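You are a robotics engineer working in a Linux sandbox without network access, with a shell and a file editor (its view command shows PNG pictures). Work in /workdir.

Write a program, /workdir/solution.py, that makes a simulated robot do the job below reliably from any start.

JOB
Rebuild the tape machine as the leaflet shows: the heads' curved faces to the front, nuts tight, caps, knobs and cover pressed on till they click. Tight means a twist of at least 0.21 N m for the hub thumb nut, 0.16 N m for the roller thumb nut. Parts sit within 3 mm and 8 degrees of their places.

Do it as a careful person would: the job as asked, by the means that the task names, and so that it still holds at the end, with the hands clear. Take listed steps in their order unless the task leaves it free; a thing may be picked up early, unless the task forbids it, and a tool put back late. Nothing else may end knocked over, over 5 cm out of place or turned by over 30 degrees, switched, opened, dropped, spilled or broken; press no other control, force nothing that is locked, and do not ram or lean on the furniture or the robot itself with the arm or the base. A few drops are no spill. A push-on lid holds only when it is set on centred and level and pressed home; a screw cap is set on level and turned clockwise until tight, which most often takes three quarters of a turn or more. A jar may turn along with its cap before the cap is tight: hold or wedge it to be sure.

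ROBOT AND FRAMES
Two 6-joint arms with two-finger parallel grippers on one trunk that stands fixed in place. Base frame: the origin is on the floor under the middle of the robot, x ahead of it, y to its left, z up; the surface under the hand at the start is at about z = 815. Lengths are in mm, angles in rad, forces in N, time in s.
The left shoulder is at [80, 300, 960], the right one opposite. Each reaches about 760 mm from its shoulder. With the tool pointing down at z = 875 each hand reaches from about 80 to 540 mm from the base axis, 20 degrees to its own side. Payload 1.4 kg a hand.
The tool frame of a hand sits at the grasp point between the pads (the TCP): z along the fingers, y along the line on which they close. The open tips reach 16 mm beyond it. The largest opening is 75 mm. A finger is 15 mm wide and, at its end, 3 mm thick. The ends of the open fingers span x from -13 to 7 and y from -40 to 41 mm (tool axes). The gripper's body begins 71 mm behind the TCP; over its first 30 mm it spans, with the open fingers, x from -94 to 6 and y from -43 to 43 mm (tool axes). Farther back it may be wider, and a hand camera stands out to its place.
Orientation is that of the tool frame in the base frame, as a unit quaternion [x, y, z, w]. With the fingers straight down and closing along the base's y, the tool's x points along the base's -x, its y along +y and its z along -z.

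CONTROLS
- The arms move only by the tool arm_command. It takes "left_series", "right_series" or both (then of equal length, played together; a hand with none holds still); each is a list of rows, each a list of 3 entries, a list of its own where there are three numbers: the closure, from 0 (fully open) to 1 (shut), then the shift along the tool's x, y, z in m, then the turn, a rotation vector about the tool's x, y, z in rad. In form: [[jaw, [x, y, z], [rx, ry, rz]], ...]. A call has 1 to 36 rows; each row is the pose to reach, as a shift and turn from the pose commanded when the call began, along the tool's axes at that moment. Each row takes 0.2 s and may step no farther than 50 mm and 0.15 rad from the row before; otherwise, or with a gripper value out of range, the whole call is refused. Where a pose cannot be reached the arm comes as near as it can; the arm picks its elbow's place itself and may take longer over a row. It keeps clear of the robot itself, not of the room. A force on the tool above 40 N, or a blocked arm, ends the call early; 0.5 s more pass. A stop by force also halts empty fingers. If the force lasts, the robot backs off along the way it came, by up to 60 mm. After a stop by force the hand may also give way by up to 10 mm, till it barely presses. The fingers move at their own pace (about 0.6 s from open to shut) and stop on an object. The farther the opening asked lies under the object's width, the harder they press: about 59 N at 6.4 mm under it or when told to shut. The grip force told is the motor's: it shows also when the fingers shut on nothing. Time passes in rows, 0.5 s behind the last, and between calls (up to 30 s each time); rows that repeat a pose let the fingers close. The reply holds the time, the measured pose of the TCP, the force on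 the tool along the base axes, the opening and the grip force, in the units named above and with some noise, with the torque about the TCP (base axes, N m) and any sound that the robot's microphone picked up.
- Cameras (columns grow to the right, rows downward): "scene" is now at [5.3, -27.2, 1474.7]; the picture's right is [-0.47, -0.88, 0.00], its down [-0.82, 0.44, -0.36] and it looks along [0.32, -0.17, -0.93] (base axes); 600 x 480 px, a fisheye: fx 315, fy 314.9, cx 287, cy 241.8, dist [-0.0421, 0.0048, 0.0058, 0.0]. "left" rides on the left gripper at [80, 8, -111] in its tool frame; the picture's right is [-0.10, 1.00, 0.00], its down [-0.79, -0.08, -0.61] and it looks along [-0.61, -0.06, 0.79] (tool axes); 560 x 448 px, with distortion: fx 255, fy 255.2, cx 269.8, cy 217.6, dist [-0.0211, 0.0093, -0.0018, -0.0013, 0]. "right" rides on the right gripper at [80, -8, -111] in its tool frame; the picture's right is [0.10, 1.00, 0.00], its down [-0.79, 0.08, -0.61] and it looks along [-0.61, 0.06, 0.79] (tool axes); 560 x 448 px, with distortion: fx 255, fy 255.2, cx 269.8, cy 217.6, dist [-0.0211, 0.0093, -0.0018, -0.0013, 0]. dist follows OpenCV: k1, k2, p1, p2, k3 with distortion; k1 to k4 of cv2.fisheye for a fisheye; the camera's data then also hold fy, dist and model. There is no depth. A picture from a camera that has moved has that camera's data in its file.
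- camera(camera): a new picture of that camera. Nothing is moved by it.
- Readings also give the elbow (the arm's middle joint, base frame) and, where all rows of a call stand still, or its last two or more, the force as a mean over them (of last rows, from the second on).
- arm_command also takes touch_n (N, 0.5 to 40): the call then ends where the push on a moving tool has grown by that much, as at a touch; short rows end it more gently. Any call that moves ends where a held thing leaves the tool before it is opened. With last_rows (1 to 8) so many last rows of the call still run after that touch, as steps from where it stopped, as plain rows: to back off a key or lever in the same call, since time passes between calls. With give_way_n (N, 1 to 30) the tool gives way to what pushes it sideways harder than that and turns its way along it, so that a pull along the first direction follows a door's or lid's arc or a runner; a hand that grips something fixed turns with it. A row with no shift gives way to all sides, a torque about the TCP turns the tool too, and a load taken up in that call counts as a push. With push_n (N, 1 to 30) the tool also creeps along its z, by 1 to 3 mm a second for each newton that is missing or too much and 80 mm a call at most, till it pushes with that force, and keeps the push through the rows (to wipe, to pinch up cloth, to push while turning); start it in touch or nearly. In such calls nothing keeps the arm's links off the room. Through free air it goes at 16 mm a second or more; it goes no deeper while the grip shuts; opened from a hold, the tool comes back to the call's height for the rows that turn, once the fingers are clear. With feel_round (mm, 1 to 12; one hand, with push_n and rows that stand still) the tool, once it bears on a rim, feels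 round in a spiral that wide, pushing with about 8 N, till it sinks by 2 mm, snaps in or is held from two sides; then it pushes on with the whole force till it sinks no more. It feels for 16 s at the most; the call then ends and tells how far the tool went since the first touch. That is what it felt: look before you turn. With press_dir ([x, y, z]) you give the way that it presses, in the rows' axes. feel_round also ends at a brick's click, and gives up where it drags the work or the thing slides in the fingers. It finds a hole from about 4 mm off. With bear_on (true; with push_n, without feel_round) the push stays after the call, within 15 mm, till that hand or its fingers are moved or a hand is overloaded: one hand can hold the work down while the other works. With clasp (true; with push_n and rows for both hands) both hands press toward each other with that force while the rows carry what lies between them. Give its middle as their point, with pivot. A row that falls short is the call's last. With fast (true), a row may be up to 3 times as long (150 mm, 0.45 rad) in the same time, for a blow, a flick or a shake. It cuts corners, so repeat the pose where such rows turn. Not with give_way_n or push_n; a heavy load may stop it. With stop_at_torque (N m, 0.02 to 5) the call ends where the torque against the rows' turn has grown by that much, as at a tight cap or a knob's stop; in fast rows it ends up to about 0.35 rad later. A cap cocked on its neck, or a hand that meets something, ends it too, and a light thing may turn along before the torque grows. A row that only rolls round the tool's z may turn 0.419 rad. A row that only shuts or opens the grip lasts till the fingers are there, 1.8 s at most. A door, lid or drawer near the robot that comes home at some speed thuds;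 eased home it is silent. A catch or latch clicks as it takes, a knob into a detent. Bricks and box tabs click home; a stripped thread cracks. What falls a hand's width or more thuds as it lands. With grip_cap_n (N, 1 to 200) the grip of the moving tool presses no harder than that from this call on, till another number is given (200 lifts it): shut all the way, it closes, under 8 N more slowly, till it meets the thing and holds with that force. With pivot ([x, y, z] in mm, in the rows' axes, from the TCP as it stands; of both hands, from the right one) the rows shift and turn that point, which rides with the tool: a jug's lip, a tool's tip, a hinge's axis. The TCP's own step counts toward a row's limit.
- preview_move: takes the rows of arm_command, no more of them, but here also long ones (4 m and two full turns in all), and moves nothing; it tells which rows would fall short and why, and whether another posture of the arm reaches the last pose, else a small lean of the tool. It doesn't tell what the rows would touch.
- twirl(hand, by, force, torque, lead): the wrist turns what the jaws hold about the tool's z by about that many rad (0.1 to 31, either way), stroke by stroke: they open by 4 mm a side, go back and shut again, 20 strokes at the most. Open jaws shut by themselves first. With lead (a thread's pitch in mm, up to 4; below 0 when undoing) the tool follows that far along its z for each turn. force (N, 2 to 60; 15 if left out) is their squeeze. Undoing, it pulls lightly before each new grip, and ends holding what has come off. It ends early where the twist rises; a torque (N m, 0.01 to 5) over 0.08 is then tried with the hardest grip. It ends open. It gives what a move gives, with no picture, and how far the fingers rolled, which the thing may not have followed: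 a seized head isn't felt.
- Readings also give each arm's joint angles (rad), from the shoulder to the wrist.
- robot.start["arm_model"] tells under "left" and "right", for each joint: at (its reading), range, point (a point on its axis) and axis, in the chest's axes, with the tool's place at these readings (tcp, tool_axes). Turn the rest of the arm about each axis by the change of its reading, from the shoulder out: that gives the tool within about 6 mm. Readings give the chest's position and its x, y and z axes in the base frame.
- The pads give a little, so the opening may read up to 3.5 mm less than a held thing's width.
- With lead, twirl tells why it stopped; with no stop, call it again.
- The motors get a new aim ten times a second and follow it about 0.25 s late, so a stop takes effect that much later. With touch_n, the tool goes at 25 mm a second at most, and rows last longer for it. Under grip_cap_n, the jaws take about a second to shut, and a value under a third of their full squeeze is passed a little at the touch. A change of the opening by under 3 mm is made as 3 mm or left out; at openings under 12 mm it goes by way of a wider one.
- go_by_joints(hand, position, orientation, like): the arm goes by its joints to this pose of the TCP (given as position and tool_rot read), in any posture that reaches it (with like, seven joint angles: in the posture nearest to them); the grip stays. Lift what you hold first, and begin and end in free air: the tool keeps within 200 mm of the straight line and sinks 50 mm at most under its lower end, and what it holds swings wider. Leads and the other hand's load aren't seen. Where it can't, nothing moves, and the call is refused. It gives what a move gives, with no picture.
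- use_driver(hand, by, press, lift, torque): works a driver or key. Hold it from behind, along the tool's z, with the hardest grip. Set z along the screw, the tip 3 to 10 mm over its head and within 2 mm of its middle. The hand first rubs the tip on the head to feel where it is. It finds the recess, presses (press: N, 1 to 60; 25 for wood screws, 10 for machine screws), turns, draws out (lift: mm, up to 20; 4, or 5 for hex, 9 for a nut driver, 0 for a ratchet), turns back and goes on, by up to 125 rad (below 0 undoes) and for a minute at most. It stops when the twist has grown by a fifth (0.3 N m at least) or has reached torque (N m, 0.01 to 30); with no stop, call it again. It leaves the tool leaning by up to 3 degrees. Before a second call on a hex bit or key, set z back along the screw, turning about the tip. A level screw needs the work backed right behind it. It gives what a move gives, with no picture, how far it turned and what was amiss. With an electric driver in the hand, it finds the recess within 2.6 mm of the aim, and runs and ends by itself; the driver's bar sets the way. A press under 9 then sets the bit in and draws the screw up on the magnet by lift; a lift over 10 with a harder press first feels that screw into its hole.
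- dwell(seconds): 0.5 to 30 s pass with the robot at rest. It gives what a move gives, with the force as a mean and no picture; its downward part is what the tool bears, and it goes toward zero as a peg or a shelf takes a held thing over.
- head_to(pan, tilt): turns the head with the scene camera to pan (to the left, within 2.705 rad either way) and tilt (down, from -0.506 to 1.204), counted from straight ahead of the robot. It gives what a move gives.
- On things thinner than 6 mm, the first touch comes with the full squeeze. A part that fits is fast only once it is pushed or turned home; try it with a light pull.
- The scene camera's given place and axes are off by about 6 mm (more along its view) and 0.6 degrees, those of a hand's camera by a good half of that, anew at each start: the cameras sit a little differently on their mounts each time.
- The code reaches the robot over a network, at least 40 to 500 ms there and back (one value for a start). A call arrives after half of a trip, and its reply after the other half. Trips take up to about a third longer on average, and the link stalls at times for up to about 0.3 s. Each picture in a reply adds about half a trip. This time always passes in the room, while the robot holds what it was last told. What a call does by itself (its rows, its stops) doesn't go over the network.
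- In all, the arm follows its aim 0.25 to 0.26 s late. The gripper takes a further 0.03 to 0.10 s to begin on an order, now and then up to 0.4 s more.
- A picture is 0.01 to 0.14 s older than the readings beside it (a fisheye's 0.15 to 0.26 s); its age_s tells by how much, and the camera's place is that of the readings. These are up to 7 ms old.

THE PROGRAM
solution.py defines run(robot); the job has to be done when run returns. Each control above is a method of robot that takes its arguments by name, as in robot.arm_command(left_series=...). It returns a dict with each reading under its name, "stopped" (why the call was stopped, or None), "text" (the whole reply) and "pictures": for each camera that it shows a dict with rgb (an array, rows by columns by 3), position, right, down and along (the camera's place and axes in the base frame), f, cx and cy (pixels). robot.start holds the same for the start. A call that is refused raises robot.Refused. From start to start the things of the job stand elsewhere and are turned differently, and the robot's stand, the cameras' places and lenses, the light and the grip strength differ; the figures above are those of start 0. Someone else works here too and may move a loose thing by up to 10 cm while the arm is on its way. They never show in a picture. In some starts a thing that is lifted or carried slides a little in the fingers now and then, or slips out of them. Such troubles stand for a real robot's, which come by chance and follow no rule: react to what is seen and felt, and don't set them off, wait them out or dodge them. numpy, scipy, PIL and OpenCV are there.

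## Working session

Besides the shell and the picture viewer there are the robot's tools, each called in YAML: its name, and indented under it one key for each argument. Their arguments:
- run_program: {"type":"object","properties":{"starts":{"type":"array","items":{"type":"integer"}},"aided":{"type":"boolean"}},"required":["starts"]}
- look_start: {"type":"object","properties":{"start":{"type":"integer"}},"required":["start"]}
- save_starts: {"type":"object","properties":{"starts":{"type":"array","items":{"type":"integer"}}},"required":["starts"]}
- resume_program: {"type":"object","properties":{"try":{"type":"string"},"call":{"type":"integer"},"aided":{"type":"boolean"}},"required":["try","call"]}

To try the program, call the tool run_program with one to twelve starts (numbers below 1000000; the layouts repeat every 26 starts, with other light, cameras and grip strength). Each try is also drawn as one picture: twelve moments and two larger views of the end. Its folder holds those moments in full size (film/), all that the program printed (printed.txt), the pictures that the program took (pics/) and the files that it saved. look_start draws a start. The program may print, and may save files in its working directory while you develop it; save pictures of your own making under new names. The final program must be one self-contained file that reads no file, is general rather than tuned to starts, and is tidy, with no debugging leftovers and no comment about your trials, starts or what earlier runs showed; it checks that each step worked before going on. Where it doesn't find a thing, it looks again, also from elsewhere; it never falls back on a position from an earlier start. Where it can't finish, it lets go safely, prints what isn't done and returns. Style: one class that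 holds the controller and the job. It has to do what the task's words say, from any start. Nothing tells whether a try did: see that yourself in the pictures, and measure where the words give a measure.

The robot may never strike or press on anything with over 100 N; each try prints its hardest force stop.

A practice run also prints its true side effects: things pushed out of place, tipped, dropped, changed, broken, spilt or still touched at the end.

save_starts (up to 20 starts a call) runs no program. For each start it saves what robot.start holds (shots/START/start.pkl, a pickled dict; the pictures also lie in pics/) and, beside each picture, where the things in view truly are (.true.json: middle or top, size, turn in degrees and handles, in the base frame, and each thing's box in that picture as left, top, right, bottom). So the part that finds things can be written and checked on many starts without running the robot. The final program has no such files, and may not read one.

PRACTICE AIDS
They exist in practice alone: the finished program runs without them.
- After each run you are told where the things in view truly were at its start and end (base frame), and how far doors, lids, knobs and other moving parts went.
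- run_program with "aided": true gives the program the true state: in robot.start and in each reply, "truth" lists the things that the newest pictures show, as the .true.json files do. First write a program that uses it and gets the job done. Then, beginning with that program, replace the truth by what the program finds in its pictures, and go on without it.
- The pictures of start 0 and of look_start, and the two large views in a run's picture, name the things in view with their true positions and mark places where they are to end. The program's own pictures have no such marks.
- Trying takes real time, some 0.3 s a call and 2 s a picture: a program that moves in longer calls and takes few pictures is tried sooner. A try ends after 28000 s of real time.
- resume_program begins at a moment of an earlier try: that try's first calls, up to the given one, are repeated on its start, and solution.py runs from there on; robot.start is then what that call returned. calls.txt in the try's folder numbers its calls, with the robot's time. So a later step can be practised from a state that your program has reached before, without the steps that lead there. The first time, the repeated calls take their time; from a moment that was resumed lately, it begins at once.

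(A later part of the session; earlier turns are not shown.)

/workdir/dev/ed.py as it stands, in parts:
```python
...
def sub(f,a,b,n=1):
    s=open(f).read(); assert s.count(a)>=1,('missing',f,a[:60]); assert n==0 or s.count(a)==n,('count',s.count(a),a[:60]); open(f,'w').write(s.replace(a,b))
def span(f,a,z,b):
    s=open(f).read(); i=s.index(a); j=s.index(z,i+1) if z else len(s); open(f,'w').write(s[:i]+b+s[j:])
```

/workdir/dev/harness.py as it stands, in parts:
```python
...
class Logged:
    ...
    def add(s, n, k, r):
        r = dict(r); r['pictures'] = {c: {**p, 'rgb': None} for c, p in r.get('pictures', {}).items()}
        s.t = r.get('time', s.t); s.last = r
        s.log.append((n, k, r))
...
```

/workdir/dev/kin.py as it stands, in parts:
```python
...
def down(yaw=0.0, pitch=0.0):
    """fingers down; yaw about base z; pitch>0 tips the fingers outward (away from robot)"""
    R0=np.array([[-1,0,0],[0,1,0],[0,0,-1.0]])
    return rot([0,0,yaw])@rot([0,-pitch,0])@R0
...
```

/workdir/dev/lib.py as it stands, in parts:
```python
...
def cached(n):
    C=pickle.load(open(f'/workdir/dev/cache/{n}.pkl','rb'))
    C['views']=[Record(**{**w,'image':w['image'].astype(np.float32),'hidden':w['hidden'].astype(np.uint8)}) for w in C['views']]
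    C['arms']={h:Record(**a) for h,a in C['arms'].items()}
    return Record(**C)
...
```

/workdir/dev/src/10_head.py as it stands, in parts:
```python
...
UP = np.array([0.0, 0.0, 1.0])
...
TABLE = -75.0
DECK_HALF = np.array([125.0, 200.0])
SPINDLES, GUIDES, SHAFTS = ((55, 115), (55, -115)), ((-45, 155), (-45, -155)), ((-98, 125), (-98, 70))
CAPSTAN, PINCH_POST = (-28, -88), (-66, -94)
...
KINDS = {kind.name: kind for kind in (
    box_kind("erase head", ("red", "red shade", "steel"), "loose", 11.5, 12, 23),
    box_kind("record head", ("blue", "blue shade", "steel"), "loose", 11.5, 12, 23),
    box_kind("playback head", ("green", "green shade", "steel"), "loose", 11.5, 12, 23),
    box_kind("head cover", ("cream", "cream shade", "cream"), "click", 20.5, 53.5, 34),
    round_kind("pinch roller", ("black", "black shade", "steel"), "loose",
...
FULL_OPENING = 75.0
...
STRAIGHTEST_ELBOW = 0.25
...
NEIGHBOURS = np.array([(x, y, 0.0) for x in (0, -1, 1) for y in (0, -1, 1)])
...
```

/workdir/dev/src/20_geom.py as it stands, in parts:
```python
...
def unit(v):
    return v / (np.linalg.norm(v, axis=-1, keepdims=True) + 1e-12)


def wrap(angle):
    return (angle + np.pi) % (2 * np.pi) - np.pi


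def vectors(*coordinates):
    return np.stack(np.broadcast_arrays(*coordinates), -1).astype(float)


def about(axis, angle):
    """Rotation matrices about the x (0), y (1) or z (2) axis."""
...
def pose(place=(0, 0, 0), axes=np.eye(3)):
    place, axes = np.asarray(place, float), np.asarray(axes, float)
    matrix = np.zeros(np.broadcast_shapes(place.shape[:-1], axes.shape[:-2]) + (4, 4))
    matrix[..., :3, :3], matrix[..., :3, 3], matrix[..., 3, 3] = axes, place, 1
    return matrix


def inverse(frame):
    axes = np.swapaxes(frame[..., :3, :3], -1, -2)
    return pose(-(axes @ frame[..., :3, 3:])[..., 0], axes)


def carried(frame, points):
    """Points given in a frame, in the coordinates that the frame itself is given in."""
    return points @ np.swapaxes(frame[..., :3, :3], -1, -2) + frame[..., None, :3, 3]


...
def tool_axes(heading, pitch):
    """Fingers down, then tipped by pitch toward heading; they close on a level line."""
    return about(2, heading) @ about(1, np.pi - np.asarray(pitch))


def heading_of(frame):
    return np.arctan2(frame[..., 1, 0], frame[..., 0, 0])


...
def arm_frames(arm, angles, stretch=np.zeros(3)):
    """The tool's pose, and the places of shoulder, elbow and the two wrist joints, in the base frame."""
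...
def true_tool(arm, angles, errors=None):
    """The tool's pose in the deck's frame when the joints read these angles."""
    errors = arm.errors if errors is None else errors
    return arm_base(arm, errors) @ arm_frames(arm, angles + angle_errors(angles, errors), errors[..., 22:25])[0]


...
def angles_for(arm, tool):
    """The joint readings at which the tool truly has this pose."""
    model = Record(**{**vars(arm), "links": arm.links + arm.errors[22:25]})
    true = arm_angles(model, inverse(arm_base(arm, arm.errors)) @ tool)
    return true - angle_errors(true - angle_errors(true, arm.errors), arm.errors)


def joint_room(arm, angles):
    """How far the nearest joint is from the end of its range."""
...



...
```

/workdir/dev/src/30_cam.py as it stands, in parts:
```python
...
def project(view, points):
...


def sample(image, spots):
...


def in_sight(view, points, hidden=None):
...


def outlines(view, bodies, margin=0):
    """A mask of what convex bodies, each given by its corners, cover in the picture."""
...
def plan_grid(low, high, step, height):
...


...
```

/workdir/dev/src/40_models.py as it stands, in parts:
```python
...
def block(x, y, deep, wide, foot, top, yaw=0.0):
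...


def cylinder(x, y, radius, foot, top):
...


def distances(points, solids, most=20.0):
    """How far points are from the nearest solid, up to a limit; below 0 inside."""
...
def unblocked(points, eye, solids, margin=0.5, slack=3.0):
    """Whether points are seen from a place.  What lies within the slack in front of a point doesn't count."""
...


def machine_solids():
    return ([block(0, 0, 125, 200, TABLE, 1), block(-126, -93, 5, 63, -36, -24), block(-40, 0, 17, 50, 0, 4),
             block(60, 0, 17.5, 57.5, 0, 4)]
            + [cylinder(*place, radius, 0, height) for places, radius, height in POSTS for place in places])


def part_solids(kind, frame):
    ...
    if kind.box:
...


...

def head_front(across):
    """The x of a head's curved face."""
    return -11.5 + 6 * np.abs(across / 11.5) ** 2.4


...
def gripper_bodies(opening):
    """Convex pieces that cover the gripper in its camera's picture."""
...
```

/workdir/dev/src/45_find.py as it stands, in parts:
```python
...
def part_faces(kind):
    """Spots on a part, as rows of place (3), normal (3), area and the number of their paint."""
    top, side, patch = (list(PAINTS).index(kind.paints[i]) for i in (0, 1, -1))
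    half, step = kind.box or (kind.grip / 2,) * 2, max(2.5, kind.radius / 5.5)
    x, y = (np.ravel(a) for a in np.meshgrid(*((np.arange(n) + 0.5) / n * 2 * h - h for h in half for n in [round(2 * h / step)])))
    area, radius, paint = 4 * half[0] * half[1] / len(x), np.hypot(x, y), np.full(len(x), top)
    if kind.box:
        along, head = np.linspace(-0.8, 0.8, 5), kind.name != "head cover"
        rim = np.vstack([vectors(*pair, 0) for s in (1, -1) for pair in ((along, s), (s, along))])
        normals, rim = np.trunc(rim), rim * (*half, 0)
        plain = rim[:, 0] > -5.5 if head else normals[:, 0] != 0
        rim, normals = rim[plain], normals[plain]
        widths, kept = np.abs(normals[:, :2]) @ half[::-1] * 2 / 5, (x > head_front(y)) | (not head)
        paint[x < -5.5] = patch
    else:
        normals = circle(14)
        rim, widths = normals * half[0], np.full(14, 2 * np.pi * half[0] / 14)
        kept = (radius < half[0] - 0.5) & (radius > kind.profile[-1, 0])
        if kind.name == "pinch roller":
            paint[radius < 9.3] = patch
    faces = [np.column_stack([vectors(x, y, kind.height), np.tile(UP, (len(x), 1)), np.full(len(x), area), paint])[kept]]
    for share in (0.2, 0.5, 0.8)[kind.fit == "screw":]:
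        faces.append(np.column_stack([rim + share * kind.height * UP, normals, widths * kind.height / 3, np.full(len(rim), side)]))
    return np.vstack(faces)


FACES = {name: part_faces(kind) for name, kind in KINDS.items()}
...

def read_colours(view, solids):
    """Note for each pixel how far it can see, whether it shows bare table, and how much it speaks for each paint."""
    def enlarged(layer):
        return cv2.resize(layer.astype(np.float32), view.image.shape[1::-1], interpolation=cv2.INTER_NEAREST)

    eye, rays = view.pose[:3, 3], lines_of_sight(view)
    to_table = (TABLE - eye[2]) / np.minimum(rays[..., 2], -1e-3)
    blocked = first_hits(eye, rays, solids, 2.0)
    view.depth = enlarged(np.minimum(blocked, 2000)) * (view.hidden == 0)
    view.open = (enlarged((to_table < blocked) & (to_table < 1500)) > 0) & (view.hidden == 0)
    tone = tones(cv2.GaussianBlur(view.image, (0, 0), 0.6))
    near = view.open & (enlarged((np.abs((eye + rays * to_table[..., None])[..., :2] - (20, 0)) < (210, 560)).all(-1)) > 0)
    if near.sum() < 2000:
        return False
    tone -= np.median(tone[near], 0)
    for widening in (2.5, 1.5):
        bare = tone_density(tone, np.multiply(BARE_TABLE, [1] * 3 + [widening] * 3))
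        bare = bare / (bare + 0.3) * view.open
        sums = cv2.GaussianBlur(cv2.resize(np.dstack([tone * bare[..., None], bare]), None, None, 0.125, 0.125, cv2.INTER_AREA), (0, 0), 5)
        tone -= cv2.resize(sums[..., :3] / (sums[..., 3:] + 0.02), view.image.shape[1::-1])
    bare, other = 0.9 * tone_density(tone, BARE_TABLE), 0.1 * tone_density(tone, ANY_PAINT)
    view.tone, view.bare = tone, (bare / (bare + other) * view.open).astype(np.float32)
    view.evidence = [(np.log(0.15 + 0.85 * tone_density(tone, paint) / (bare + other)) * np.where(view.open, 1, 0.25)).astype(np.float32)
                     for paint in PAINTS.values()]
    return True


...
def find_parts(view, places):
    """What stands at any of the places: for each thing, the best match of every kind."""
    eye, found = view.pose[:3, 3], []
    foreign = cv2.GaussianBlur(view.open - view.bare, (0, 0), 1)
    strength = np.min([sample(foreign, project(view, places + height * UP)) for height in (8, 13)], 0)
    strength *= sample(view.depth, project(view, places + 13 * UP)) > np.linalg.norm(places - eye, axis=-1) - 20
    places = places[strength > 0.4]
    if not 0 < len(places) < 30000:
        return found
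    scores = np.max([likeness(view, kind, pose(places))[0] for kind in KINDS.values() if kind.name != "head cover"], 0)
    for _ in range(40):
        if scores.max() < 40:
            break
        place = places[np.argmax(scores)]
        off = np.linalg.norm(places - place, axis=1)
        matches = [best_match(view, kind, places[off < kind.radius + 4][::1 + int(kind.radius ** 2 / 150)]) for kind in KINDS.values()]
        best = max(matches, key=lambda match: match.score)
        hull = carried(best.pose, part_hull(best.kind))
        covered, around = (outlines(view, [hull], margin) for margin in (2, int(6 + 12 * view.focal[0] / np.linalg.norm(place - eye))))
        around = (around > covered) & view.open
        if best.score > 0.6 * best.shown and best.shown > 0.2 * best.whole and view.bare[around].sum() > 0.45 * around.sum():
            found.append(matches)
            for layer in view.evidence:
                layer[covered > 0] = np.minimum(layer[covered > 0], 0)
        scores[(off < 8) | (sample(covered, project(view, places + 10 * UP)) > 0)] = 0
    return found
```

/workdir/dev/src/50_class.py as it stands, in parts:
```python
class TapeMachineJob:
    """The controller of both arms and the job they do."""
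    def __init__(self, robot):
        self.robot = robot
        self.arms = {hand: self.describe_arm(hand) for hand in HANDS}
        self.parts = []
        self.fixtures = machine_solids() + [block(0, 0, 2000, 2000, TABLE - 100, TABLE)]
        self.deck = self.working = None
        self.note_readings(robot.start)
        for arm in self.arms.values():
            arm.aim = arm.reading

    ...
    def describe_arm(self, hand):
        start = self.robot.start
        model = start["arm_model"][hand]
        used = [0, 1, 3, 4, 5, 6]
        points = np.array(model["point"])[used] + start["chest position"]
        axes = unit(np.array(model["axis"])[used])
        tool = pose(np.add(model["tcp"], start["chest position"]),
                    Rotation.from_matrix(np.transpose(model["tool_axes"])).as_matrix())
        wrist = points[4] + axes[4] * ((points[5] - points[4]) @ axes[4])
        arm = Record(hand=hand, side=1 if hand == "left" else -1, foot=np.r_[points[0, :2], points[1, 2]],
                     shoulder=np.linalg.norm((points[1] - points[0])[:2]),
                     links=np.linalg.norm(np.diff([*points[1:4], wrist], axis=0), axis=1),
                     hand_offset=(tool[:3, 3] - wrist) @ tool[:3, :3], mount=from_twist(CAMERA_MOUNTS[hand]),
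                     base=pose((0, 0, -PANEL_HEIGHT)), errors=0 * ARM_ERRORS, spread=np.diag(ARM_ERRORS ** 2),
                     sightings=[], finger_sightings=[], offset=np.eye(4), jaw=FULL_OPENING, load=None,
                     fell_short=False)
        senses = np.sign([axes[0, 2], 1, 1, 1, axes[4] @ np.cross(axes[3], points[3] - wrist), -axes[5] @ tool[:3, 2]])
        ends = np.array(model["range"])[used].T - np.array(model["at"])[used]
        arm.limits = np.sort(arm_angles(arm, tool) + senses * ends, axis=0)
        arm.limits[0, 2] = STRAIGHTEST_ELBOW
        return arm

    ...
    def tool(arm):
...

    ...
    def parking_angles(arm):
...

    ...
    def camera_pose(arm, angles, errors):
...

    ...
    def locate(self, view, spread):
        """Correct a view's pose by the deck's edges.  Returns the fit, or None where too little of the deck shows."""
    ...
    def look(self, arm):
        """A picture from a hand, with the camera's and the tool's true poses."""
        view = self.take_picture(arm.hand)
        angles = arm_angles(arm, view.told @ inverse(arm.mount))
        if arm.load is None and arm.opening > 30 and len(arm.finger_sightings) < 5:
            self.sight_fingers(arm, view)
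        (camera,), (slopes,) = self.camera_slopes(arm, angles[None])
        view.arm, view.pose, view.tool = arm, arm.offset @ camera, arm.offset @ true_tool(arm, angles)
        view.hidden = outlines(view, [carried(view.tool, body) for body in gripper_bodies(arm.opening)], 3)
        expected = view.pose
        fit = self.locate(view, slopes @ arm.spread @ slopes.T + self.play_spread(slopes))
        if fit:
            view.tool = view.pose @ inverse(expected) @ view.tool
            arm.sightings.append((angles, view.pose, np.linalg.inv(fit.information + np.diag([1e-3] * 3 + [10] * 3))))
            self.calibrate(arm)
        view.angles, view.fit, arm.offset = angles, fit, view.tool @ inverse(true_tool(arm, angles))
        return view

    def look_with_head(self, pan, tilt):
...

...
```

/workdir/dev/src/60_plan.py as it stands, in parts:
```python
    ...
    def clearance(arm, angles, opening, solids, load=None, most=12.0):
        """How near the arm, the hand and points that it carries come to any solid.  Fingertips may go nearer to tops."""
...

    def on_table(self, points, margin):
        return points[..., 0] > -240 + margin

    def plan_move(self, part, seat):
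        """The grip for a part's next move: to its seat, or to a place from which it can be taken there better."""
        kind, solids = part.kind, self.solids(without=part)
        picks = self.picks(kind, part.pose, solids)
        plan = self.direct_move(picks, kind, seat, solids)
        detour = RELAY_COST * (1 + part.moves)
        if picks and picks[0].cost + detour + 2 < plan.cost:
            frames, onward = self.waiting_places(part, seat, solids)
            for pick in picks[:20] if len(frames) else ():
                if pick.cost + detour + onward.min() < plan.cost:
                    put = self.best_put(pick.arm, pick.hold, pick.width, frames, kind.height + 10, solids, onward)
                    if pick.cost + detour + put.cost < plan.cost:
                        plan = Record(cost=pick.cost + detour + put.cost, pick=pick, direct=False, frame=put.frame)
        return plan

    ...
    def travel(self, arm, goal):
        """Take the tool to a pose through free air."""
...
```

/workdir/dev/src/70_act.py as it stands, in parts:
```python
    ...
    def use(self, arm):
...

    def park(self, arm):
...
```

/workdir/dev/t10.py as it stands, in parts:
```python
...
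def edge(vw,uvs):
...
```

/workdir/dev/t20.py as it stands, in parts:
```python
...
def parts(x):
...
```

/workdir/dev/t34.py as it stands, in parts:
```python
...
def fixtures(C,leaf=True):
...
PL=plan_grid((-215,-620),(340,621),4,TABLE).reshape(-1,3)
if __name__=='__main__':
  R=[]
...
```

View /workdir/dev/m.png

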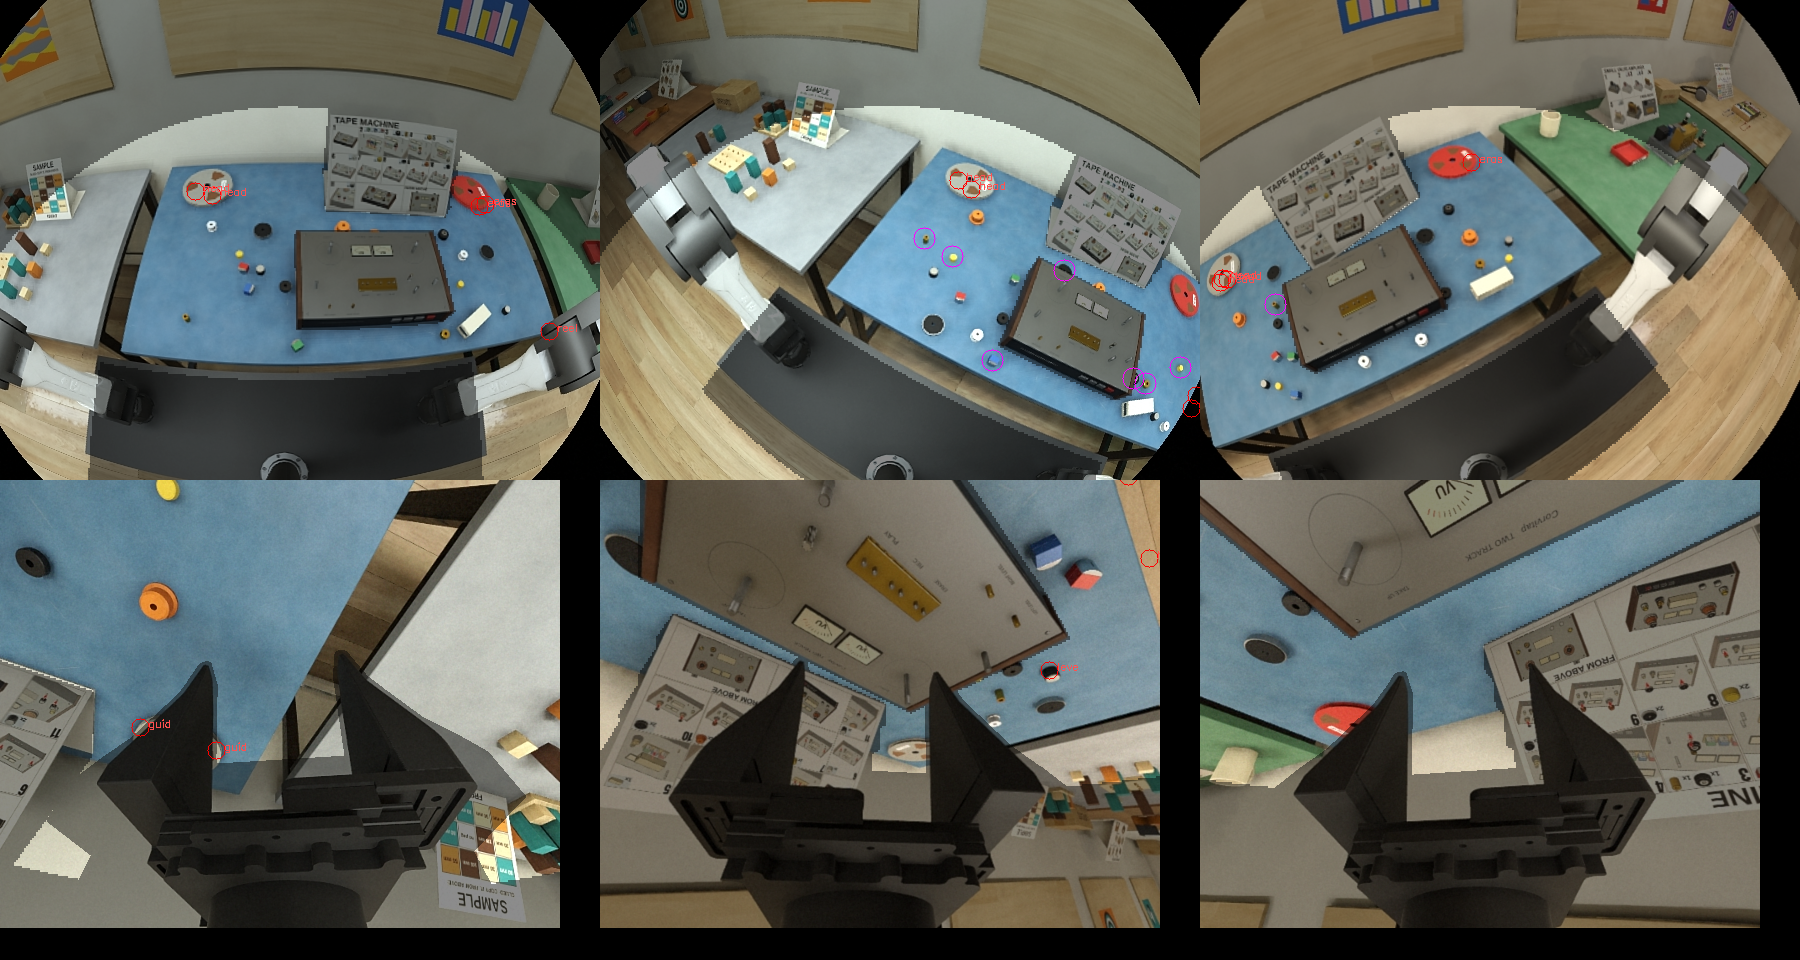

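```bash
cd /workdir/dev; python3 - <<'E'
from ed import *
f='src/45_find.py'
sub(f,'''        plain = rim[:, 0] > -5.5 if head else normals[:, 0] != 0
''','''        plain = (rim[:, 0] > -5.5) | (not head)
''')
sub(f,"def read_colours(view, solids):","def read_colours(view, table, solids):")
sub(f,'''    view.open = (enlarged((to_table < blocked) & (to_table < 1500)) > 0) & (view.hidden == 0)
''','''    ground = eye + rays * to_table[..., None]
    view.open = (enlarged((to_table < blocked) & (distances(ground - 20 * UP, [table]) < -4)) > 0) & (view.hidden == 0)
''')
sub(f,"np.abs((eye + rays * to_table[..., None])[..., :2] - (20, 0))","np.abs(ground[..., :2] - (20, 0))")
sub(f,'''    strength = np.min([sample(foreign, project(view, places + height * UP)) for height in (8, 13)], 0)
    strength *= sample(view.depth, project(view, places + 13 * UP)) > np.linalg.norm(places - eye, axis=-1) - 20
    places = places[strength > 0.4]
''','''    in_view = sample(view.depth, project(view, places + 14 * UP)) > np.linalg.norm(places - eye, axis=-1) - 20
    places = places[in_view & (np.max([sample(foreign, project(view, places + height * UP)) for height in (8, 13)], 0) > 0.4)]
''')
sub(f,"view.bare[around].sum() > 0.45 * around.sum()","view.bare[around].sum() > 0.4 * around.sum()")
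open(f,'a').write('''

def leaflet_solids(frame):
    """The leaflet leans back on its stand; the frame lies in the middle of its front edge."""
    return [block(*(frame[:2, 3] + frame[:2, 0] * (96 + 12 * step)), 96 - 12 * step, 210, TABLE, TABLE + 53 * (step + 1), heading_of(frame))
            for step in range(5)]


def find_furnishings(views):
    """The table's top, and as solids the leaflet and the other large things on it."""
    def foreignness(points):
        """1 where the pictures show no bare table, -1 where they do, 0 where they can't tell."""
        return np.mean([sample(view.open - 2 * view.bare, project(view, points)) for view in views], 0)

    grid = plan_grid((-500, -1000), (900, 1000), 5, TABLE)
    shown = foreignness(grid)
    count, labels, sizes, _ = cv2.connectedComponentsWithStats(cv2.erode((shown < -0.2).astype(np.uint8), np.ones((5, 5))))
    near = [label for label in range(1, count) if sizes[label, 4] > 200 and np.abs(grid[labels == label][:, :2]).max(1).min() < 300]
    centre, size, turn = cv2.minAreaRect(grid[np.isin(labels, near)][:, :2].astype(np.float32))
    table = block(*centre, size[0] / 2 + 10, size[1] / 2 + 10, TABLE - 100, TABLE, np.radians(turn))

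    along = np.linspace(-200, 200, 21)
    rises = np.linspace(5, 60, 8)
    inner = np.vstack([vectors(2, along, 5)] + [vectors(rises * 0.45, side * 203, rises) for side in (1, -1)])
    outer = np.vstack([vectors(-8, along, 0)] + [vectors(rises * 0.45, side * 222, rises) for side in (1, -1)])
    frames = pose(plan_grid((130, -450), (480, 450), 10, TABLE).reshape(-1, 1, 3), about(2, np.arange(-0.5, 0.51, 0.05))).reshape(-1, 4, 4)
    for step in (5, 3, 2, 1, 0):
        scores = np.concatenate([(foreignness(carried(some, inner)) - foreignness(carried(some, outer))).mean(1)
                                 for some in np.array_split(frames, 1 + len(frames) // 5000)])
        leaflet = frames[np.argmax(scores)]
        frames = (leaflet @ pose(NEIGHBOURS[:, None] * step, about(2, np.array([0, 1, -1]) * step / 250))).reshape(-1, 4, 4)
    solids = leaflet_solids(leaflet) if scores.max() > 0.4 else []

    covered = (shown > 0) & (distances(grid - 20 * UP, [table], 1) < -5)
    for view in views:
        covered &= unblocked(grid, view.pose[:3, 3], solids, 10)
    thickness = 5 * cv2.distanceTransform(cv2.morphologyEx(covered.astype(np.uint8), cv2.MORPH_CLOSE, np.ones((3, 3))), cv2.DIST_L2, 5)
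    while thickness.max() > 48:
        middle, radius = grid.reshape(-1, 3)[np.argmax(thickness)], max(thickness.max(), 85) + 8
        solids.append(cylinder(*middle[:2], radius, TABLE, TABLE + 18))
        thickness[np.linalg.norm(grid - middle, axis=-1) < radius] = 0
    return table, solids
''')
sub('src/40_models.py','''    return ([block(0, 0, 125''','''    return ([block(0, 0, 125''')
open('src/55_see.py','w').write('''
    # ------------------------------------------------------------------------------------------- what is on the table

    def blockers(self, view):
        """All that may hide a loose part in a picture."""
        solids = [solid for solid in self.fixtures if solid[7] > TABLE] + [
            solid for part in self.parts if part.pose[2, 3] > TABLE + 30 for solid in part_solids(part.kind, part.pose)]
        for arm in self.arms.values():
            joints = carried(arm.base, arm_frames(arm, arm.angles)[1])
            hand = carried(self.tool(arm), np.array([(-20, 0, -25), (-45, 0, -90), (60, 0, -115)], float))
            for x, y, z in np.vstack([*np.linspace(joints[:-1], joints[1:], 4), hand]):
                if np.linalg.norm((x, y, z) - view.pose[:3, 3]) > 220 or arm is not view.arm:
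                    solids.append(block(x, y, 50, 50, z - 50, z + 50))
        return solids

    def observe(self, view, reach=None):
        """Bring the list of things on the table up to date with a picture.  Returns those that it shows."""
        if not read_colours(view, self.table, self.blockers(view)):
            return []
        eye, shown = view.pose[:3, 3], []
        reach = reach or view.focal[0] * (4.0 if view.fisheye else 2.2)
        ranges = np.linalg.norm(self.spots - eye, axis=1)
        clear = (sample(view.depth, project(view, self.spots + 10 * UP)) > ranges - 10) & (ranges < reach)
        self.sharpness = np.maximum(self.sharpness, clear * view.focal[0] / ranges)
        loose = [part for part in self.parts if part.pose[2, 3] < TABLE + 30 and part.in_hand is None]
        for matches in find_parts(view, self.spots[ranges < reach]):
            best = max(matches, key=lambda match: match.score)
            sharpness = best.shown / best.whole * view.focal[0] / np.linalg.norm(best.pose[:3, 3] - eye)
            gaps = [np.linalg.norm((part.pose - best.pose)[:3, 3]) / max(26, part.kind.radius + 6, best.kind.radius + 6) for part in loose]
            if min(gaps, default=1) < 1:
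                part = loose[np.argmin(gaps)]
            else:
                part = new_part(best.kind, best.pose)
                self.parts.append(part)
            if not any(part is other for other in shown):
                shown.append(part)
                part.votes = part.votes + sharpness ** 3 * np.array([match.score / best.score for match in matches]).clip(0)
                if sharpness > 0.6 * part.sharpness:
                    match = matches[np.argmax(part.votes)]
                    part.kind, part.pose, part.sharpness = match.kind, match.pose, max(sharpness, part.sharpness)
        for part in loose:
            if not any(part is other for other in shown) and np.linalg.norm(part.pose[:3, 3] - eye) < reach:
                points = carried(part.pose, FACES[part.kind.name][:, :3])
                spots = project(view, points)
                visible = sample(view.open.astype(np.float32), spots) > 0.9
                if visible.mean() > 0.5 and sample(view.bare, spots)[visible].mean() > 0.8:
                    self.forget(part)
        return shown

    def forget(self, part):
        self.parts = [other for other in self.parts if other is not part]
        self.sharpness[np.linalg.norm((self.spots - part.pose[:3, 3])[:, :2], axis=1) < 150] = 0

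    def survey_with_head(self):
        for arm in self.arms.values():
            self.park(arm)
        views = [self.look_with_head(np.arctan2(*self.deck[1::-1, 3]) / 2 + pan, 0.95) for pan in (-0.45, 0.45, 0)]
        for view in views:
            self.locate(view, np.diag([8] * 3 + [0.015] * 3) ** 2)
        if self.spots is None:
            self.table, solids = find_furnishings([view for view in views if read_colours(view, self.table, self.blockers(view))])
            self.fixtures += solids
            spots = plan_grid((-400, -800), (500, 800), 4, TABLE).reshape(-1, 3)
            reach = np.min([np.linalg.norm((spots - carried(arm.base, arm.foot[None]))[:, :2], axis=1) for arm in self.arms.values()], 0)
            self.spots = spots[self.on_table(spots, 6) & (distances(spots + 10 * UP, self.fixtures, 8) > 4) & (reach < 800)]
            self.sharpness = np.zeros(len(self.spots))
        for view in views:
            self.observe(view)

    def on_table(self, points, margin):
        x, y, yaw, deep, wide = self.table[:5]
        return (np.abs((points - (x, y, 0)) @ about(2, yaw))[..., :2] < (deep - margin, wide - margin)).all(-1)

    def viewpoints(self, arm):
        """Joint angles at which a hand stands in free air with its camera looking down."""
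        if arm.viewpoints is None:
            swing, out, height, turn, pitch = np.random.default_rng(0).uniform(
                (-1.1, 150, 70, -1.9, -0.7), (1.1, 680, 330, 1.9, 0.8), (12000, 5)).T
            foot = carried(arm.base, arm.foot[None])[0]
            tools = pose(vectors(foot[0] + out * np.cos(swing), foot[1] + out * np.sin(swing), height), tool_axes(swing + turn, pitch))
            angles = angles_for(arm, tools)
            angles = angles[(joint_room(arm, angles) > 0.08) & (arm.side * carried(self.deck, tools[:, :3, 3])[:, 1] > -120)]
            arm.viewpoints = angles[self.clearance(arm, angles, FULL_OPENING, self.fixtures, most=40) > 30][:1200]
        return arm.viewpoints

    def look_for(self, points, wanted=0.0, arms=None):
        """Take the picture that adds most to the sharpness, in pixels per mm, with which points have been seen."""
        options = []
        for arm in arms or self.arms.values():
            angles, view = self.viewpoints(arm), arm.last_view
            cameras = self.camera_pose(arm, angles, arm.errors)
            eyes, lens = cameras[:, None, :3, 3], Record(**{**vars(view), "pose": np.eye(4)})
            lens.hidden = outlines(lens, [carried(inverse(arm.mount), body) for body in gripper_bodies(FULL_OPENING)], 15)
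            lens.hidden[:20] = lens.hidden[:, :20] = lens.hidden[:, -20:] = 1
            seen = (in_sight(lens, carried(inverse(cameras), points))
                    & unblocked(points, eyes, [solid for solid in self.fixtures if solid[7] > TABLE and solid[3] > 60], 4))
            sharpness = np.minimum(view.focal[0] / np.linalg.norm(points - eyes, axis=-1), 1.2) * unit(eyes - points)[..., 2] ** 0.3
            gains = (seen * np.maximum(sharpness - wanted, 0)).sum(1)
            gains *= 1 + 0.3 * in_sight(lens, carried(inverse(cameras), DECK_CORNERS)).mean(1) + 0.1 * (arm is self.working)
            options.append((gains.max(), arm, np.argmax(gains)))
        gain, arm, index = max(options, key=lambda option: option[0])
        if gain > 0:
            angles, arm.viewpoints = arm.viewpoints[index], np.delete(arm.viewpoints, index, 0)
            self.use(arm)
            arm.jaw = FULL_OPENING
            self.travel(arm, true_tool(arm, angles))
            return self.look(arm)

    def survey_with_hands(self, arms=None):
        """Look once at what has been seen worst."""
        urgent = np.flatnonzero(self.sharpness < 0.2)
        chosen = np.r_[urgent[::1 + len(urgent) // 250], np.arange(0, len(self.spots), 1 + len(self.spots) // 150)]
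        view = self.look_for(self.spots[chosen] + 12 * UP, self.sharpness[chosen], arms)
        return view and self.observe(view)
''')
f='src/60_plan.py'
span(f,"    def on_table","    def plan_move","")
f='src/50_class.py'
sub(f,"        self.deck = self.working = None\n","        self.table = self.fixtures[-1]\n        self.deck = self.working = self.spots = self.sharpness = None\n")
sub(f,"fell_short=False)","fell_short=False, viewpoints=None, last_view=None)")
sub(f,"        view.angles, view.fit, arm.offset = angles, fit, view.tool @ inverse(true_tool(arm, angles))\n","        view.angles, view.fit, arm.offset, arm.last_view = angles, fit, view.tool @ inverse(true_tool(arm, angles)), view\n")
sub('src/10_head.py',"SPINDLES, GUIDES, SHAFTS =","DECK_CORNERS = np.array([(x, y, 0.0) for x in (-125, 0, 125) for y in (-200, 0, 200)])\nSPINDLES, GUIDES, SHAFTS =")
sub('src/40_models.py',"def head_front",'''def new_part(kind, frame):
    """A thing that has been seen.  Its votes tell how well each kind has fitted it."""
    return Record(kind=kind, pose=frame, in_hand=None, seated=False, moves=0, votes=np.zeros(len(KINDS)), sharpness=0.0)


def head_front''')
E
cat > t37.py <<'E'
# world model on cached surveys
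from lib import *
import sys,time,collections
def setup(n):
    C=cached(n); J=TapeMachineJob.__new__(TapeMachineJob); J.arms=C.arms; J.parts=[]; J.spots=None; J.working=None
    J.deck=pose(C.deck); J.fixtures=machine_solids()+[block(0,0,2000,2000,TABLE-100,TABLE)]; J.table=J.fixtures[-1]; J.fixtures.append(block(-C.deck[0],-C.deck[1],147,420,-17,40))
    for a in J.arms.values(): a.angles=J.parking_angles(a); a.offset=np.eye(4); a.limits[0,2]=STRAIGHTEST_ELBOW; a.viewpoints=None
    J.park=lambda a:None; J.locate=lambda v,s:None; it=iter(C.views[:3]); J.look_with_head=lambda p,t:next(it)
    J.survey_with_head(); return J,C
def report(J,C):
    T=[t for t in C.truth if t['name'] in KINDS]; out=[]; used=set()
    for t in T:
        d,j=min((np.linalg.norm(p.pose[:2,3]-t['centre'][:2]),j) for j,p in enumerate(J.parts)); p=J.parts[j]
        if d>25: out.append(f"MISS {t['name']}{t['centre'][:2].astype(int)}"); continue
        used.add(j)
        if p.kind.name!=t['name']: out.append(f"{t['name']}->{p.kind.name}")
        elif d>9 or p.kind.box and abs(wrap((heading_of(p.pose)-np.radians(t['yaw']+90))*(1+(t['name']=='head cover'))))>.3: out.append(f"off {t['name']} {d:.0f}")
    out+=[f'EXTRA {p.kind.name}{p.pose[:2,3].astype(int)}' for j,p in enumerate(J.parts) if j not in used]
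    return '; '.join(out).replace('thumb ','').replace('  ',' ')
if __name__=='__main__':
  for n in map(int,sys.argv[1:]):
    t0=time.time(); J,C=setup(n); L=[t for t in C.truth if t['name']=='leaflet']; lf=[s for s in J.fixtures if s[4]==210][:1]
    s=f"{n} {time.time()-t0:.0f}s table {np.array(J.table[:5]).round(0).astype(int)} leaf {(np.array(lf[0][:3])-np.r_[L[0]['centre'][:2],np.radians(L[0]['yaw']+90)]).round(2) if L and lf else len(lf)} spools {len([s for s in J.fixtures if s[5]>50])} | {report(J,C)}"
    for v in C.views[3:]:
        if not v.fisheye:
            a=J.arms[v.camera]; a.angles=v.angles; v.arm=a; J.observe(v)
    print(s,'\n    ==>',report(J,C),flush=True)
E
export OMP_NUM_THREADS=1; time (python3 t37.py 0 2 4 6 > a.txt & python3 t37.py 1 3 5 7 > b.txt; wait); cat a.txt b.txt | tr -s ' '
```

```text
0 11s table [ 345 -2 2 1008 560] leaf [ 2.12 1.99 -0.01] spools 8 | MISS record head[-17 323]; MISS capstan sleeve[-105 483]; MISS roller cap[ 96 359]; MISS hub nut[ 36 -225]; MISS roller cap[ -15 -288]; MISS level knob[-117 -437]; pinch roller->hub nut; MISS roller nut[-165 -195]; MISS hub adaptor[155 -37]; EXTRA reel table[341 691]; EXTRA reel table[301 721]; EXTRA reel table[199 724]; EXTRA reel table[275 725]; EXTRA reel table[ 78 691]; EXTRA reel table[345 737]; EXTRA reel table[252 704]; EXTRA reel table[-184 718]; EXTRA reel table[149 690]; EXTRA reel table[122 736]; EXTRA reel table[ 17 716]; EXTRA reel table[ 26 743]; EXTRA level knob[203 745]; EXTRA reel table[-126 722]; EXTRA reel table[-67 716]; EXTRA reel table[417 710]; EXTRA level knob[ 69 737]; EXTRA reel table[-181 688]; EXTRA reel table[-128 -569]; EXTRA reel table[195 685]; EXTRA reel table[-36 686]; EXTRA level knob[-17 745]; EXTRA reel table[-119 687]; EXTRA pinch roller[286 676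]; EXTRA level knob[167 749]; EXTRA reel table[ 133 -681] 
 ==> off guide roller 14; off reel table 21; MISS record head[-17 323]; off capstan sleeve 14; EXTRA reel table[341 691]; EXTRA reel table[301 721]; EXTRA reel table[199 724]; EXTRA reel table[275 725]; EXTRA reel table[ 78 691]; EXTRA reel table[345 737]; EXTRA reel table[246 715]; EXTRA reel table[-184 718]; EXTRA reel table[149 690]; EXTRA reel table[122 736]; EXTRA reel table[ 17 716]; EXTRA reel table[ 26 743]; EXTRA reel table[-126 722]; EXTRA reel table[-67 716]; EXTRA reel table[417 710]; EXTRA level knob[ 69 737]; EXTRA reel table[-181 688]; EXTRA reel table[195 685]; EXTRA reel table[-36 686]; EXTRA level knob[-17 745]; EXTRA reel table[-119 687]; EXTRA pinch roller[286 676]; EXTRA reel table[ 133 -681]; EXTRA erase head[ 328 -401]; EXTRA erase head[ 311 -417]; EXTRA erase head[ 289 -477]; EXTRA erase head[ 281 -509]; EXTRA erase head[ 368 -394]; EXTRA erase head[ 269 -452]; EXTRA head cover[ 248 -153]
2 10s table [ 385 -3 0 520 1007] leaf [ 0.04 -2.27 0. ] spools 13 | MISS guide roller[-140 261]; MISS capstan sleeve[-155 142]; MISS head cover[-141 -349]; EXTRA reel table[377 689]; EXTRA reel table[134 690]; EXTRA reel table[294 709]; EXTRA head cover[481 678]; EXTRA reel table[217 703]; EXTRA reel table[163 736]; EXTRA reel table[361 724]; EXTRA pinch roller[261 746]; EXTRA reel table[371 688]; EXTRA reel table[ 56 735]; EXTRA reel table[ 64 687]; EXTRA reel table[346 685]; EXTRA level knob[ 31 751]; EXTRA head cover[-130 -378]; EXTRA reel table[253 685]; EXTRA reel table[182 684]; EXTRA level knob[214 750]; EXTRA reel table[ -49 -679] 
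 ==> guide roller->level knob; off guide roller 23; MISS capstan sleeve[-155 142]; head cover->level knob; EXTRA head cover[432 717]; EXTRA reel table[109 691]; EXTRA reel table[274 715]; EXTRA head cover[481 678]; EXTRA reel table[220 700]; EXTRA reel table[163 736]; EXTRA reel table[361 724]; EXTRA reel table[375 703]; EXTRA reel table[ 61 726]; EXTRA reel table[ 43 691]; EXTRA reel table[300 705]; EXTRA level knob[ 31 751]; EXTRA head cover[-131 -372]; EXTRA reel table[263 700]; EXTRA reel table[158 691]; EXTRA level knob[214 750]; EXTRA reel table[ -70 -695]; EXTRA head cover[502 406]; EXTRA head cover[503 518]; EXTRA guide roller[501 330]; EXTRA level knob[131 157]; EXTRA erase head[ 364 -383]; EXTRA head cover[ 501 -149]; EXTRA erase head[ 281 -468]; EXTRA erase head[ 336 -391]
4 9s table [ 342 -2 2 1008 562] leaf [ 5.56 -0.68 -0.04] spools 5 | off record head 5; pinch roller->hub nut; off head cover 18; EXTRA reel table[ 53 696]; EXTRA reel table[221 692]; EXTRA reel table[143 711]; EXTRA reel table[-17 695]; EXTRA head cover[145 761]; EXTRA reel table[ 92 738]; EXTRA reel table[-185 696]; EXTRA reel table[-73 722]; EXTRA reel table[-122 688]; EXTRA guide roller[-17 761]; EXTRA reel table[-84 688]; EXTRA reel table[257 673]; EXTRA level knob[ 6 761]; EXTRA level knob[-168 759]; EXTRA reel table[ 49 -677]; EXTRA head cover[ 267 -677]; EXTRA level knob[-196 757]; EXTRA head cover[189 -5]; EXTRA reel table[100 689]; EXTRA reel table[167 686]; EXTRA guide roller[-129 780]; EXTRA reel table[ 7 -684]; EXTRA reel table[ 162 -661]; EXTRA erase head[ 264 -482]; EXTRA erase head[ 264 -441]; EXTRA head cover[ 216 -114]; EXTRA hub nut[ -64 -669]; EXTRA capstan sleeve[-177 -673] 
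 ==> head cover->guide roller; EXTRA reel table[ 36 700]; EXTRA reel table[221 692]; EXTRA reel table[143 711]; EXTRA reel table[-31 712]; EXTRA pinch roller[140 739]; EXTRA reel table[ 87 730]; EXTRA reel table[-140 699]; EXTRA reel table[-73 717]; EXTRA reel table[-117 703]; EXTRA reel table[-94 681]; EXTRA reel table[257 673]; EXTRA level knob[-168 759]; EXTRA capstan sleeve[ 45 -677]; EXTRA reel table[ 242 -677]; EXTRA level knob[-196 757]; EXTRA head cover[190 -2]; EXTRA reel table[ 96 700]; EXTRA reel table[167 686]; EXTRA guide roller[-129 780]; EXTRA reel table[ 7 -687]; EXTRA reel table[ 162 -661]; EXTRA erase head[ 264 -482]; EXTRA erase head[ 278 -455]; EXTRA guide roller[211 -58]; EXTRA capstan sleeve[ -53 -671]; EXTRA capstan sleeve[-154 -672]; EXTRA reel table[-205 707]; EXTRA guide roller[ 229 -133]; EXTRA hub nut[ -65 -202]; EXTRA hub nut[ 10 -203]; EXTRA hub nut[ -32 -203]; EXTRA head cover[ 240 -239]; EXTRA guide roller[ 269 -299]; EXTRA record head[ 219 -174]; EXTRA capstan sleeve[-181 -672]
6 9s table [ 350 -3 0 555 1007] leaf [ 2.02 -1.66 0. ] spools 8 | MISS capstan sleeve[154 248]; EXTRA reel table[116 713]; EXTRA reel table[271 692]; EXTRA reel table[357 694]; EXTRA reel table[204 713]; EXTRA reel table[147 686]; EXTRA reel table[319 737]; EXTRA reel table[178 761]; EXTRA reel table[271 753]; EXTRA reel table[-196 -409]; EXTRA guide roller[104 765]; EXTRA reel table[-196 384]; EXTRA reel table[-200 347]; EXTRA reel table[-201 -342]; EXTRA reel table[-201 306]; EXTRA reel table[-201 -479]; EXTRA hub nut[340 671]; EXTRA hub nut[-201 -370]; EXTRA reel table[-201 235]; EXTRA reel table[-196 -226]; EXTRA reel table[-201 -162]; EXTRA reel table[-201 -96]; EXTRA reel table[-201 455]; EXTRA reel table[-201 168] 
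 ==> off reel table 14; off head cover 24; EXTRA reel table[141 713]; EXTRA reel table[281 689]; EXTRA reel table[345 697]; EXTRA reel table[196 729]; EXTRA reel table[170 698]; EXTRA reel table[319 737]; EXTRA reel table[178 761]; EXTRA reel table[271 753]; EXTRA reel table[-196 -409]; EXTRA reel table[-193 378]; EXTRA reel table[-200 347]; EXTRA reel table[-201 -342]; EXTRA reel table[-201 306]; EXTRA reel table[-201 -479]; EXTRA hub nut[340 671]; EXTRA hub nut[-201 -370]; EXTRA reel table[-201 235]; EXTRA reel table[-196 -226]; EXTRA reel table[-201 -162]; EXTRA reel table[-201 -96]; EXTRA reel table[-201 168]; EXTRA reel table[-196 703]; EXTRA reel table[104 726]; EXTRA guide roller[330 254]; EXTRA level knob[375 594]; EXTRA reel table[-196 739]; EXTRA head cover[ 192 -154]; EXTRA roller nut[-188 -686]; EXTRA pinch roller[ 308 -681]; EXTRA capstan sleeve[ 73 -676]; EXTRA capstan sleeve[ 48 -679]
1 10s table [ 342 -3 0 562 1007] leaf [ 0.35 5.29 -0.01] spools 9 | MISS record head[-174 198]; MISS capstan sleeve[ 59 515]; MISS pinch roller[ -45 -248]; MISS hub nut[ 142 -209]; MISS roller cap[ 66 -469]; EXTRA reel table[ 53 692]; EXTRA reel table[114 727]; EXTRA reel table[210 692]; EXTRA reel table[289 690]; EXTRA reel table[ 86 740]; EXTRA reel table[365 702]; EXTRA reel table[160 687]; EXTRA reel table[258 724]; EXTRA reel table[125 698]; EXTRA reel table[-112 708]; EXTRA reel table[-14 710]; EXTRA reel table[-75 688]; EXTRA reel table[184 717]; EXTRA reel table[-185 712]; EXTRA reel table[-168 688]; EXTRA reel table[ 16 700]; EXTRA reel table[-68 724]; EXTRA reel table[ 47 725]; EXTRA level knob[331 736]; EXTRA pinch roller[245 678] 
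 ==> off hub adaptor 13; off roller cap 18; EXTRA reel table[ 53 692]; EXTRA reel table[141 737]; EXTRA reel table[225 725]; EXTRA reel table[289 690]; EXTRA reel table[ 78 734]; EXTRA reel table[365 702]; EXTRA reel table[160 687]; EXTRA reel table[258 724]; EXTRA reel table[125 698]; EXTRA reel table[-112 708]; EXTRA reel table[-14 710]; EXTRA reel table[-75 688]; EXTRA reel table[190 724]; EXTRA reel table[-185 712]; EXTRA reel table[-168 688]; EXTRA reel table[ 16 700]; EXTRA reel table[-68 724]; EXTRA reel table[ 47 725]; EXTRA level knob[331 736]; EXTRA pinch roller[245 678]; EXTRA level knob[-112 -336]; EXTRA guide roller[ 303 -241]
3 7s table [140 0 2 670 360] leaf [-0.32 -0.86 -0. ] spools 2 | EXTRA head cover[-134 -282]; EXTRA erase head[ 273 -472]; EXTRA guide roller[281 489]; EXTRA erase head[ 270 -502] 
 ==> off head cover 15; EXTRA head cover[-131 -284]; EXTRA erase head[ 273 -472]; EXTRA guide roller[281 489]; EXTRA erase head[ 270 -502]
5 8s table [ 342 -2 2 1008 562] leaf [ 2.2 -2.44 -0.01] spools 9 | reel table->hub nut; MISS hub nut[ 32 221]; EXTRA reel table[ 96 692]; EXTRA reel table[ 80 695]; EXTRA reel table[-37 715]; EXTRA reel table[ 87 686]; EXTRA reel table[-108 720]; EXTRA reel table[-23 686]; EXTRA reel table[-89 685]; EXTRA level knob[ 3 751]; EXTRA guide roller[-80 741]; EXTRA reel table[-140 665]; EXTRA level knob[-132 761]; EXTRA reel table[ 258 -675]; EXTRA reel table[ 69 -681]; EXTRA head cover[339 402]; EXTRA head cover[245 206]; EXTRA pinch roller[ 123 -669]; EXTRA guide roller[233 301]; EXTRA erase head[ 268 -481]; EXTRA reel table[ 43 684]; EXTRA level knob[217 661]; EXTRA erase head[ 269 -443]; EXTRA pinch roller[-174 627]; EXTRA playback head[-58 655] 
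 ==> off level knob 9; MISS head cover[-157 -320]; EXTRA reel table[123 695]; EXTRA reel table[ 80 695]; EXTRA reel table[-37 715]; EXTRA reel table[ 87 686]; EXTRA reel table[-108 720]; EXTRA reel table[ -4 693]; EXTRA reel table[-97 688]; EXTRA guide roller[-80 741]; EXTRA reel table[-133 692]; EXTRA head cover[-195 -345]; EXTRA level knob[-132 761]; EXTRA reel table[ 280 -687]; EXTRA capstan sleeve[ 40 -684]; EXTRA level knob[357 413]; EXTRA head cover[245 206]; EXTRA pinch roller[ 123 -669]; EXTRA guide roller[233 301]; EXTRA erase head[ 268 -481]; EXTRA reel table[ 56 694]; EXTRA level knob[217 661]; EXTRA erase head[ 269 -443]; EXTRA playback head[-58 655]; EXTRA hub nut[ -2 665]; EXTRA guide roller[-113 -305]; EXTRA reel table[-195 689]; EXTRA capstan sleeve[-158 669]; EXTRA hub nut[ 65 -678]; EXTRA head cover[-216 56]; EXTRA guide roller[-130 -286]; EXTRA level knob[-113 -300]
7 8s table [ 342 -2 2 1008 562] leaf [ 2.27 -0.16 -0. ] spools 15 | off playback head 6; EXTRA reel table[309 697]; EXTRA reel table[-199 721]; EXTRA reel table[293 721]; EXTRA level knob[-210 768]; EXTRA pinch roller[-201 687]; EXTRA head cover[ 36 -685]; EXTRA reel table[ 274 -677]; EXTRA hub nut[ 89 -669]; EXTRA reel table[-208 -688]; EXTRA head cover[185 224]; EXTRA guide roller[213 120]; EXTRA erase head[ 265 -454]; EXTRA level knob[353 407]; EXTRA guide roller[281 502]; EXTRA head cover[241 -33]; EXTRA hub nut[ 117 -661] 
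 ==> off record head 5; off roller cap 17; EXTRA reel table[309 697]; EXTRA reel table[-191 745]; EXTRA reel table[293 721]; EXTRA head cover[-212 -268]; EXTRA pinch roller[-189 685]; EXTRA head cover[ 83 -669]; EXTRA hub nut[ 273 -673]; EXTRA hub nut[ 89 -669]; EXTRA capstan sleeve[-215 -680]; EXTRA head cover[195 226]; EXTRA guide roller[213 120]; EXTRA erase head[ 265 -454]; EXTRA level knob[353 407]; EXTRA guide roller[281 502]; EXTRA head cover[241 -33]; EXTRA hub nut[ 117 -661]; EXTRA guide roller[289 310]; EXTRA guide roller[-145 -313]; EXTRA hub adaptor[ 165 -202]; EXTRA capstan sleeve[ 13 -679]; EXTRA guide roller[ 37 304]
real	1m33.052s
user	2m48.647s
sys	0m2.499s
```

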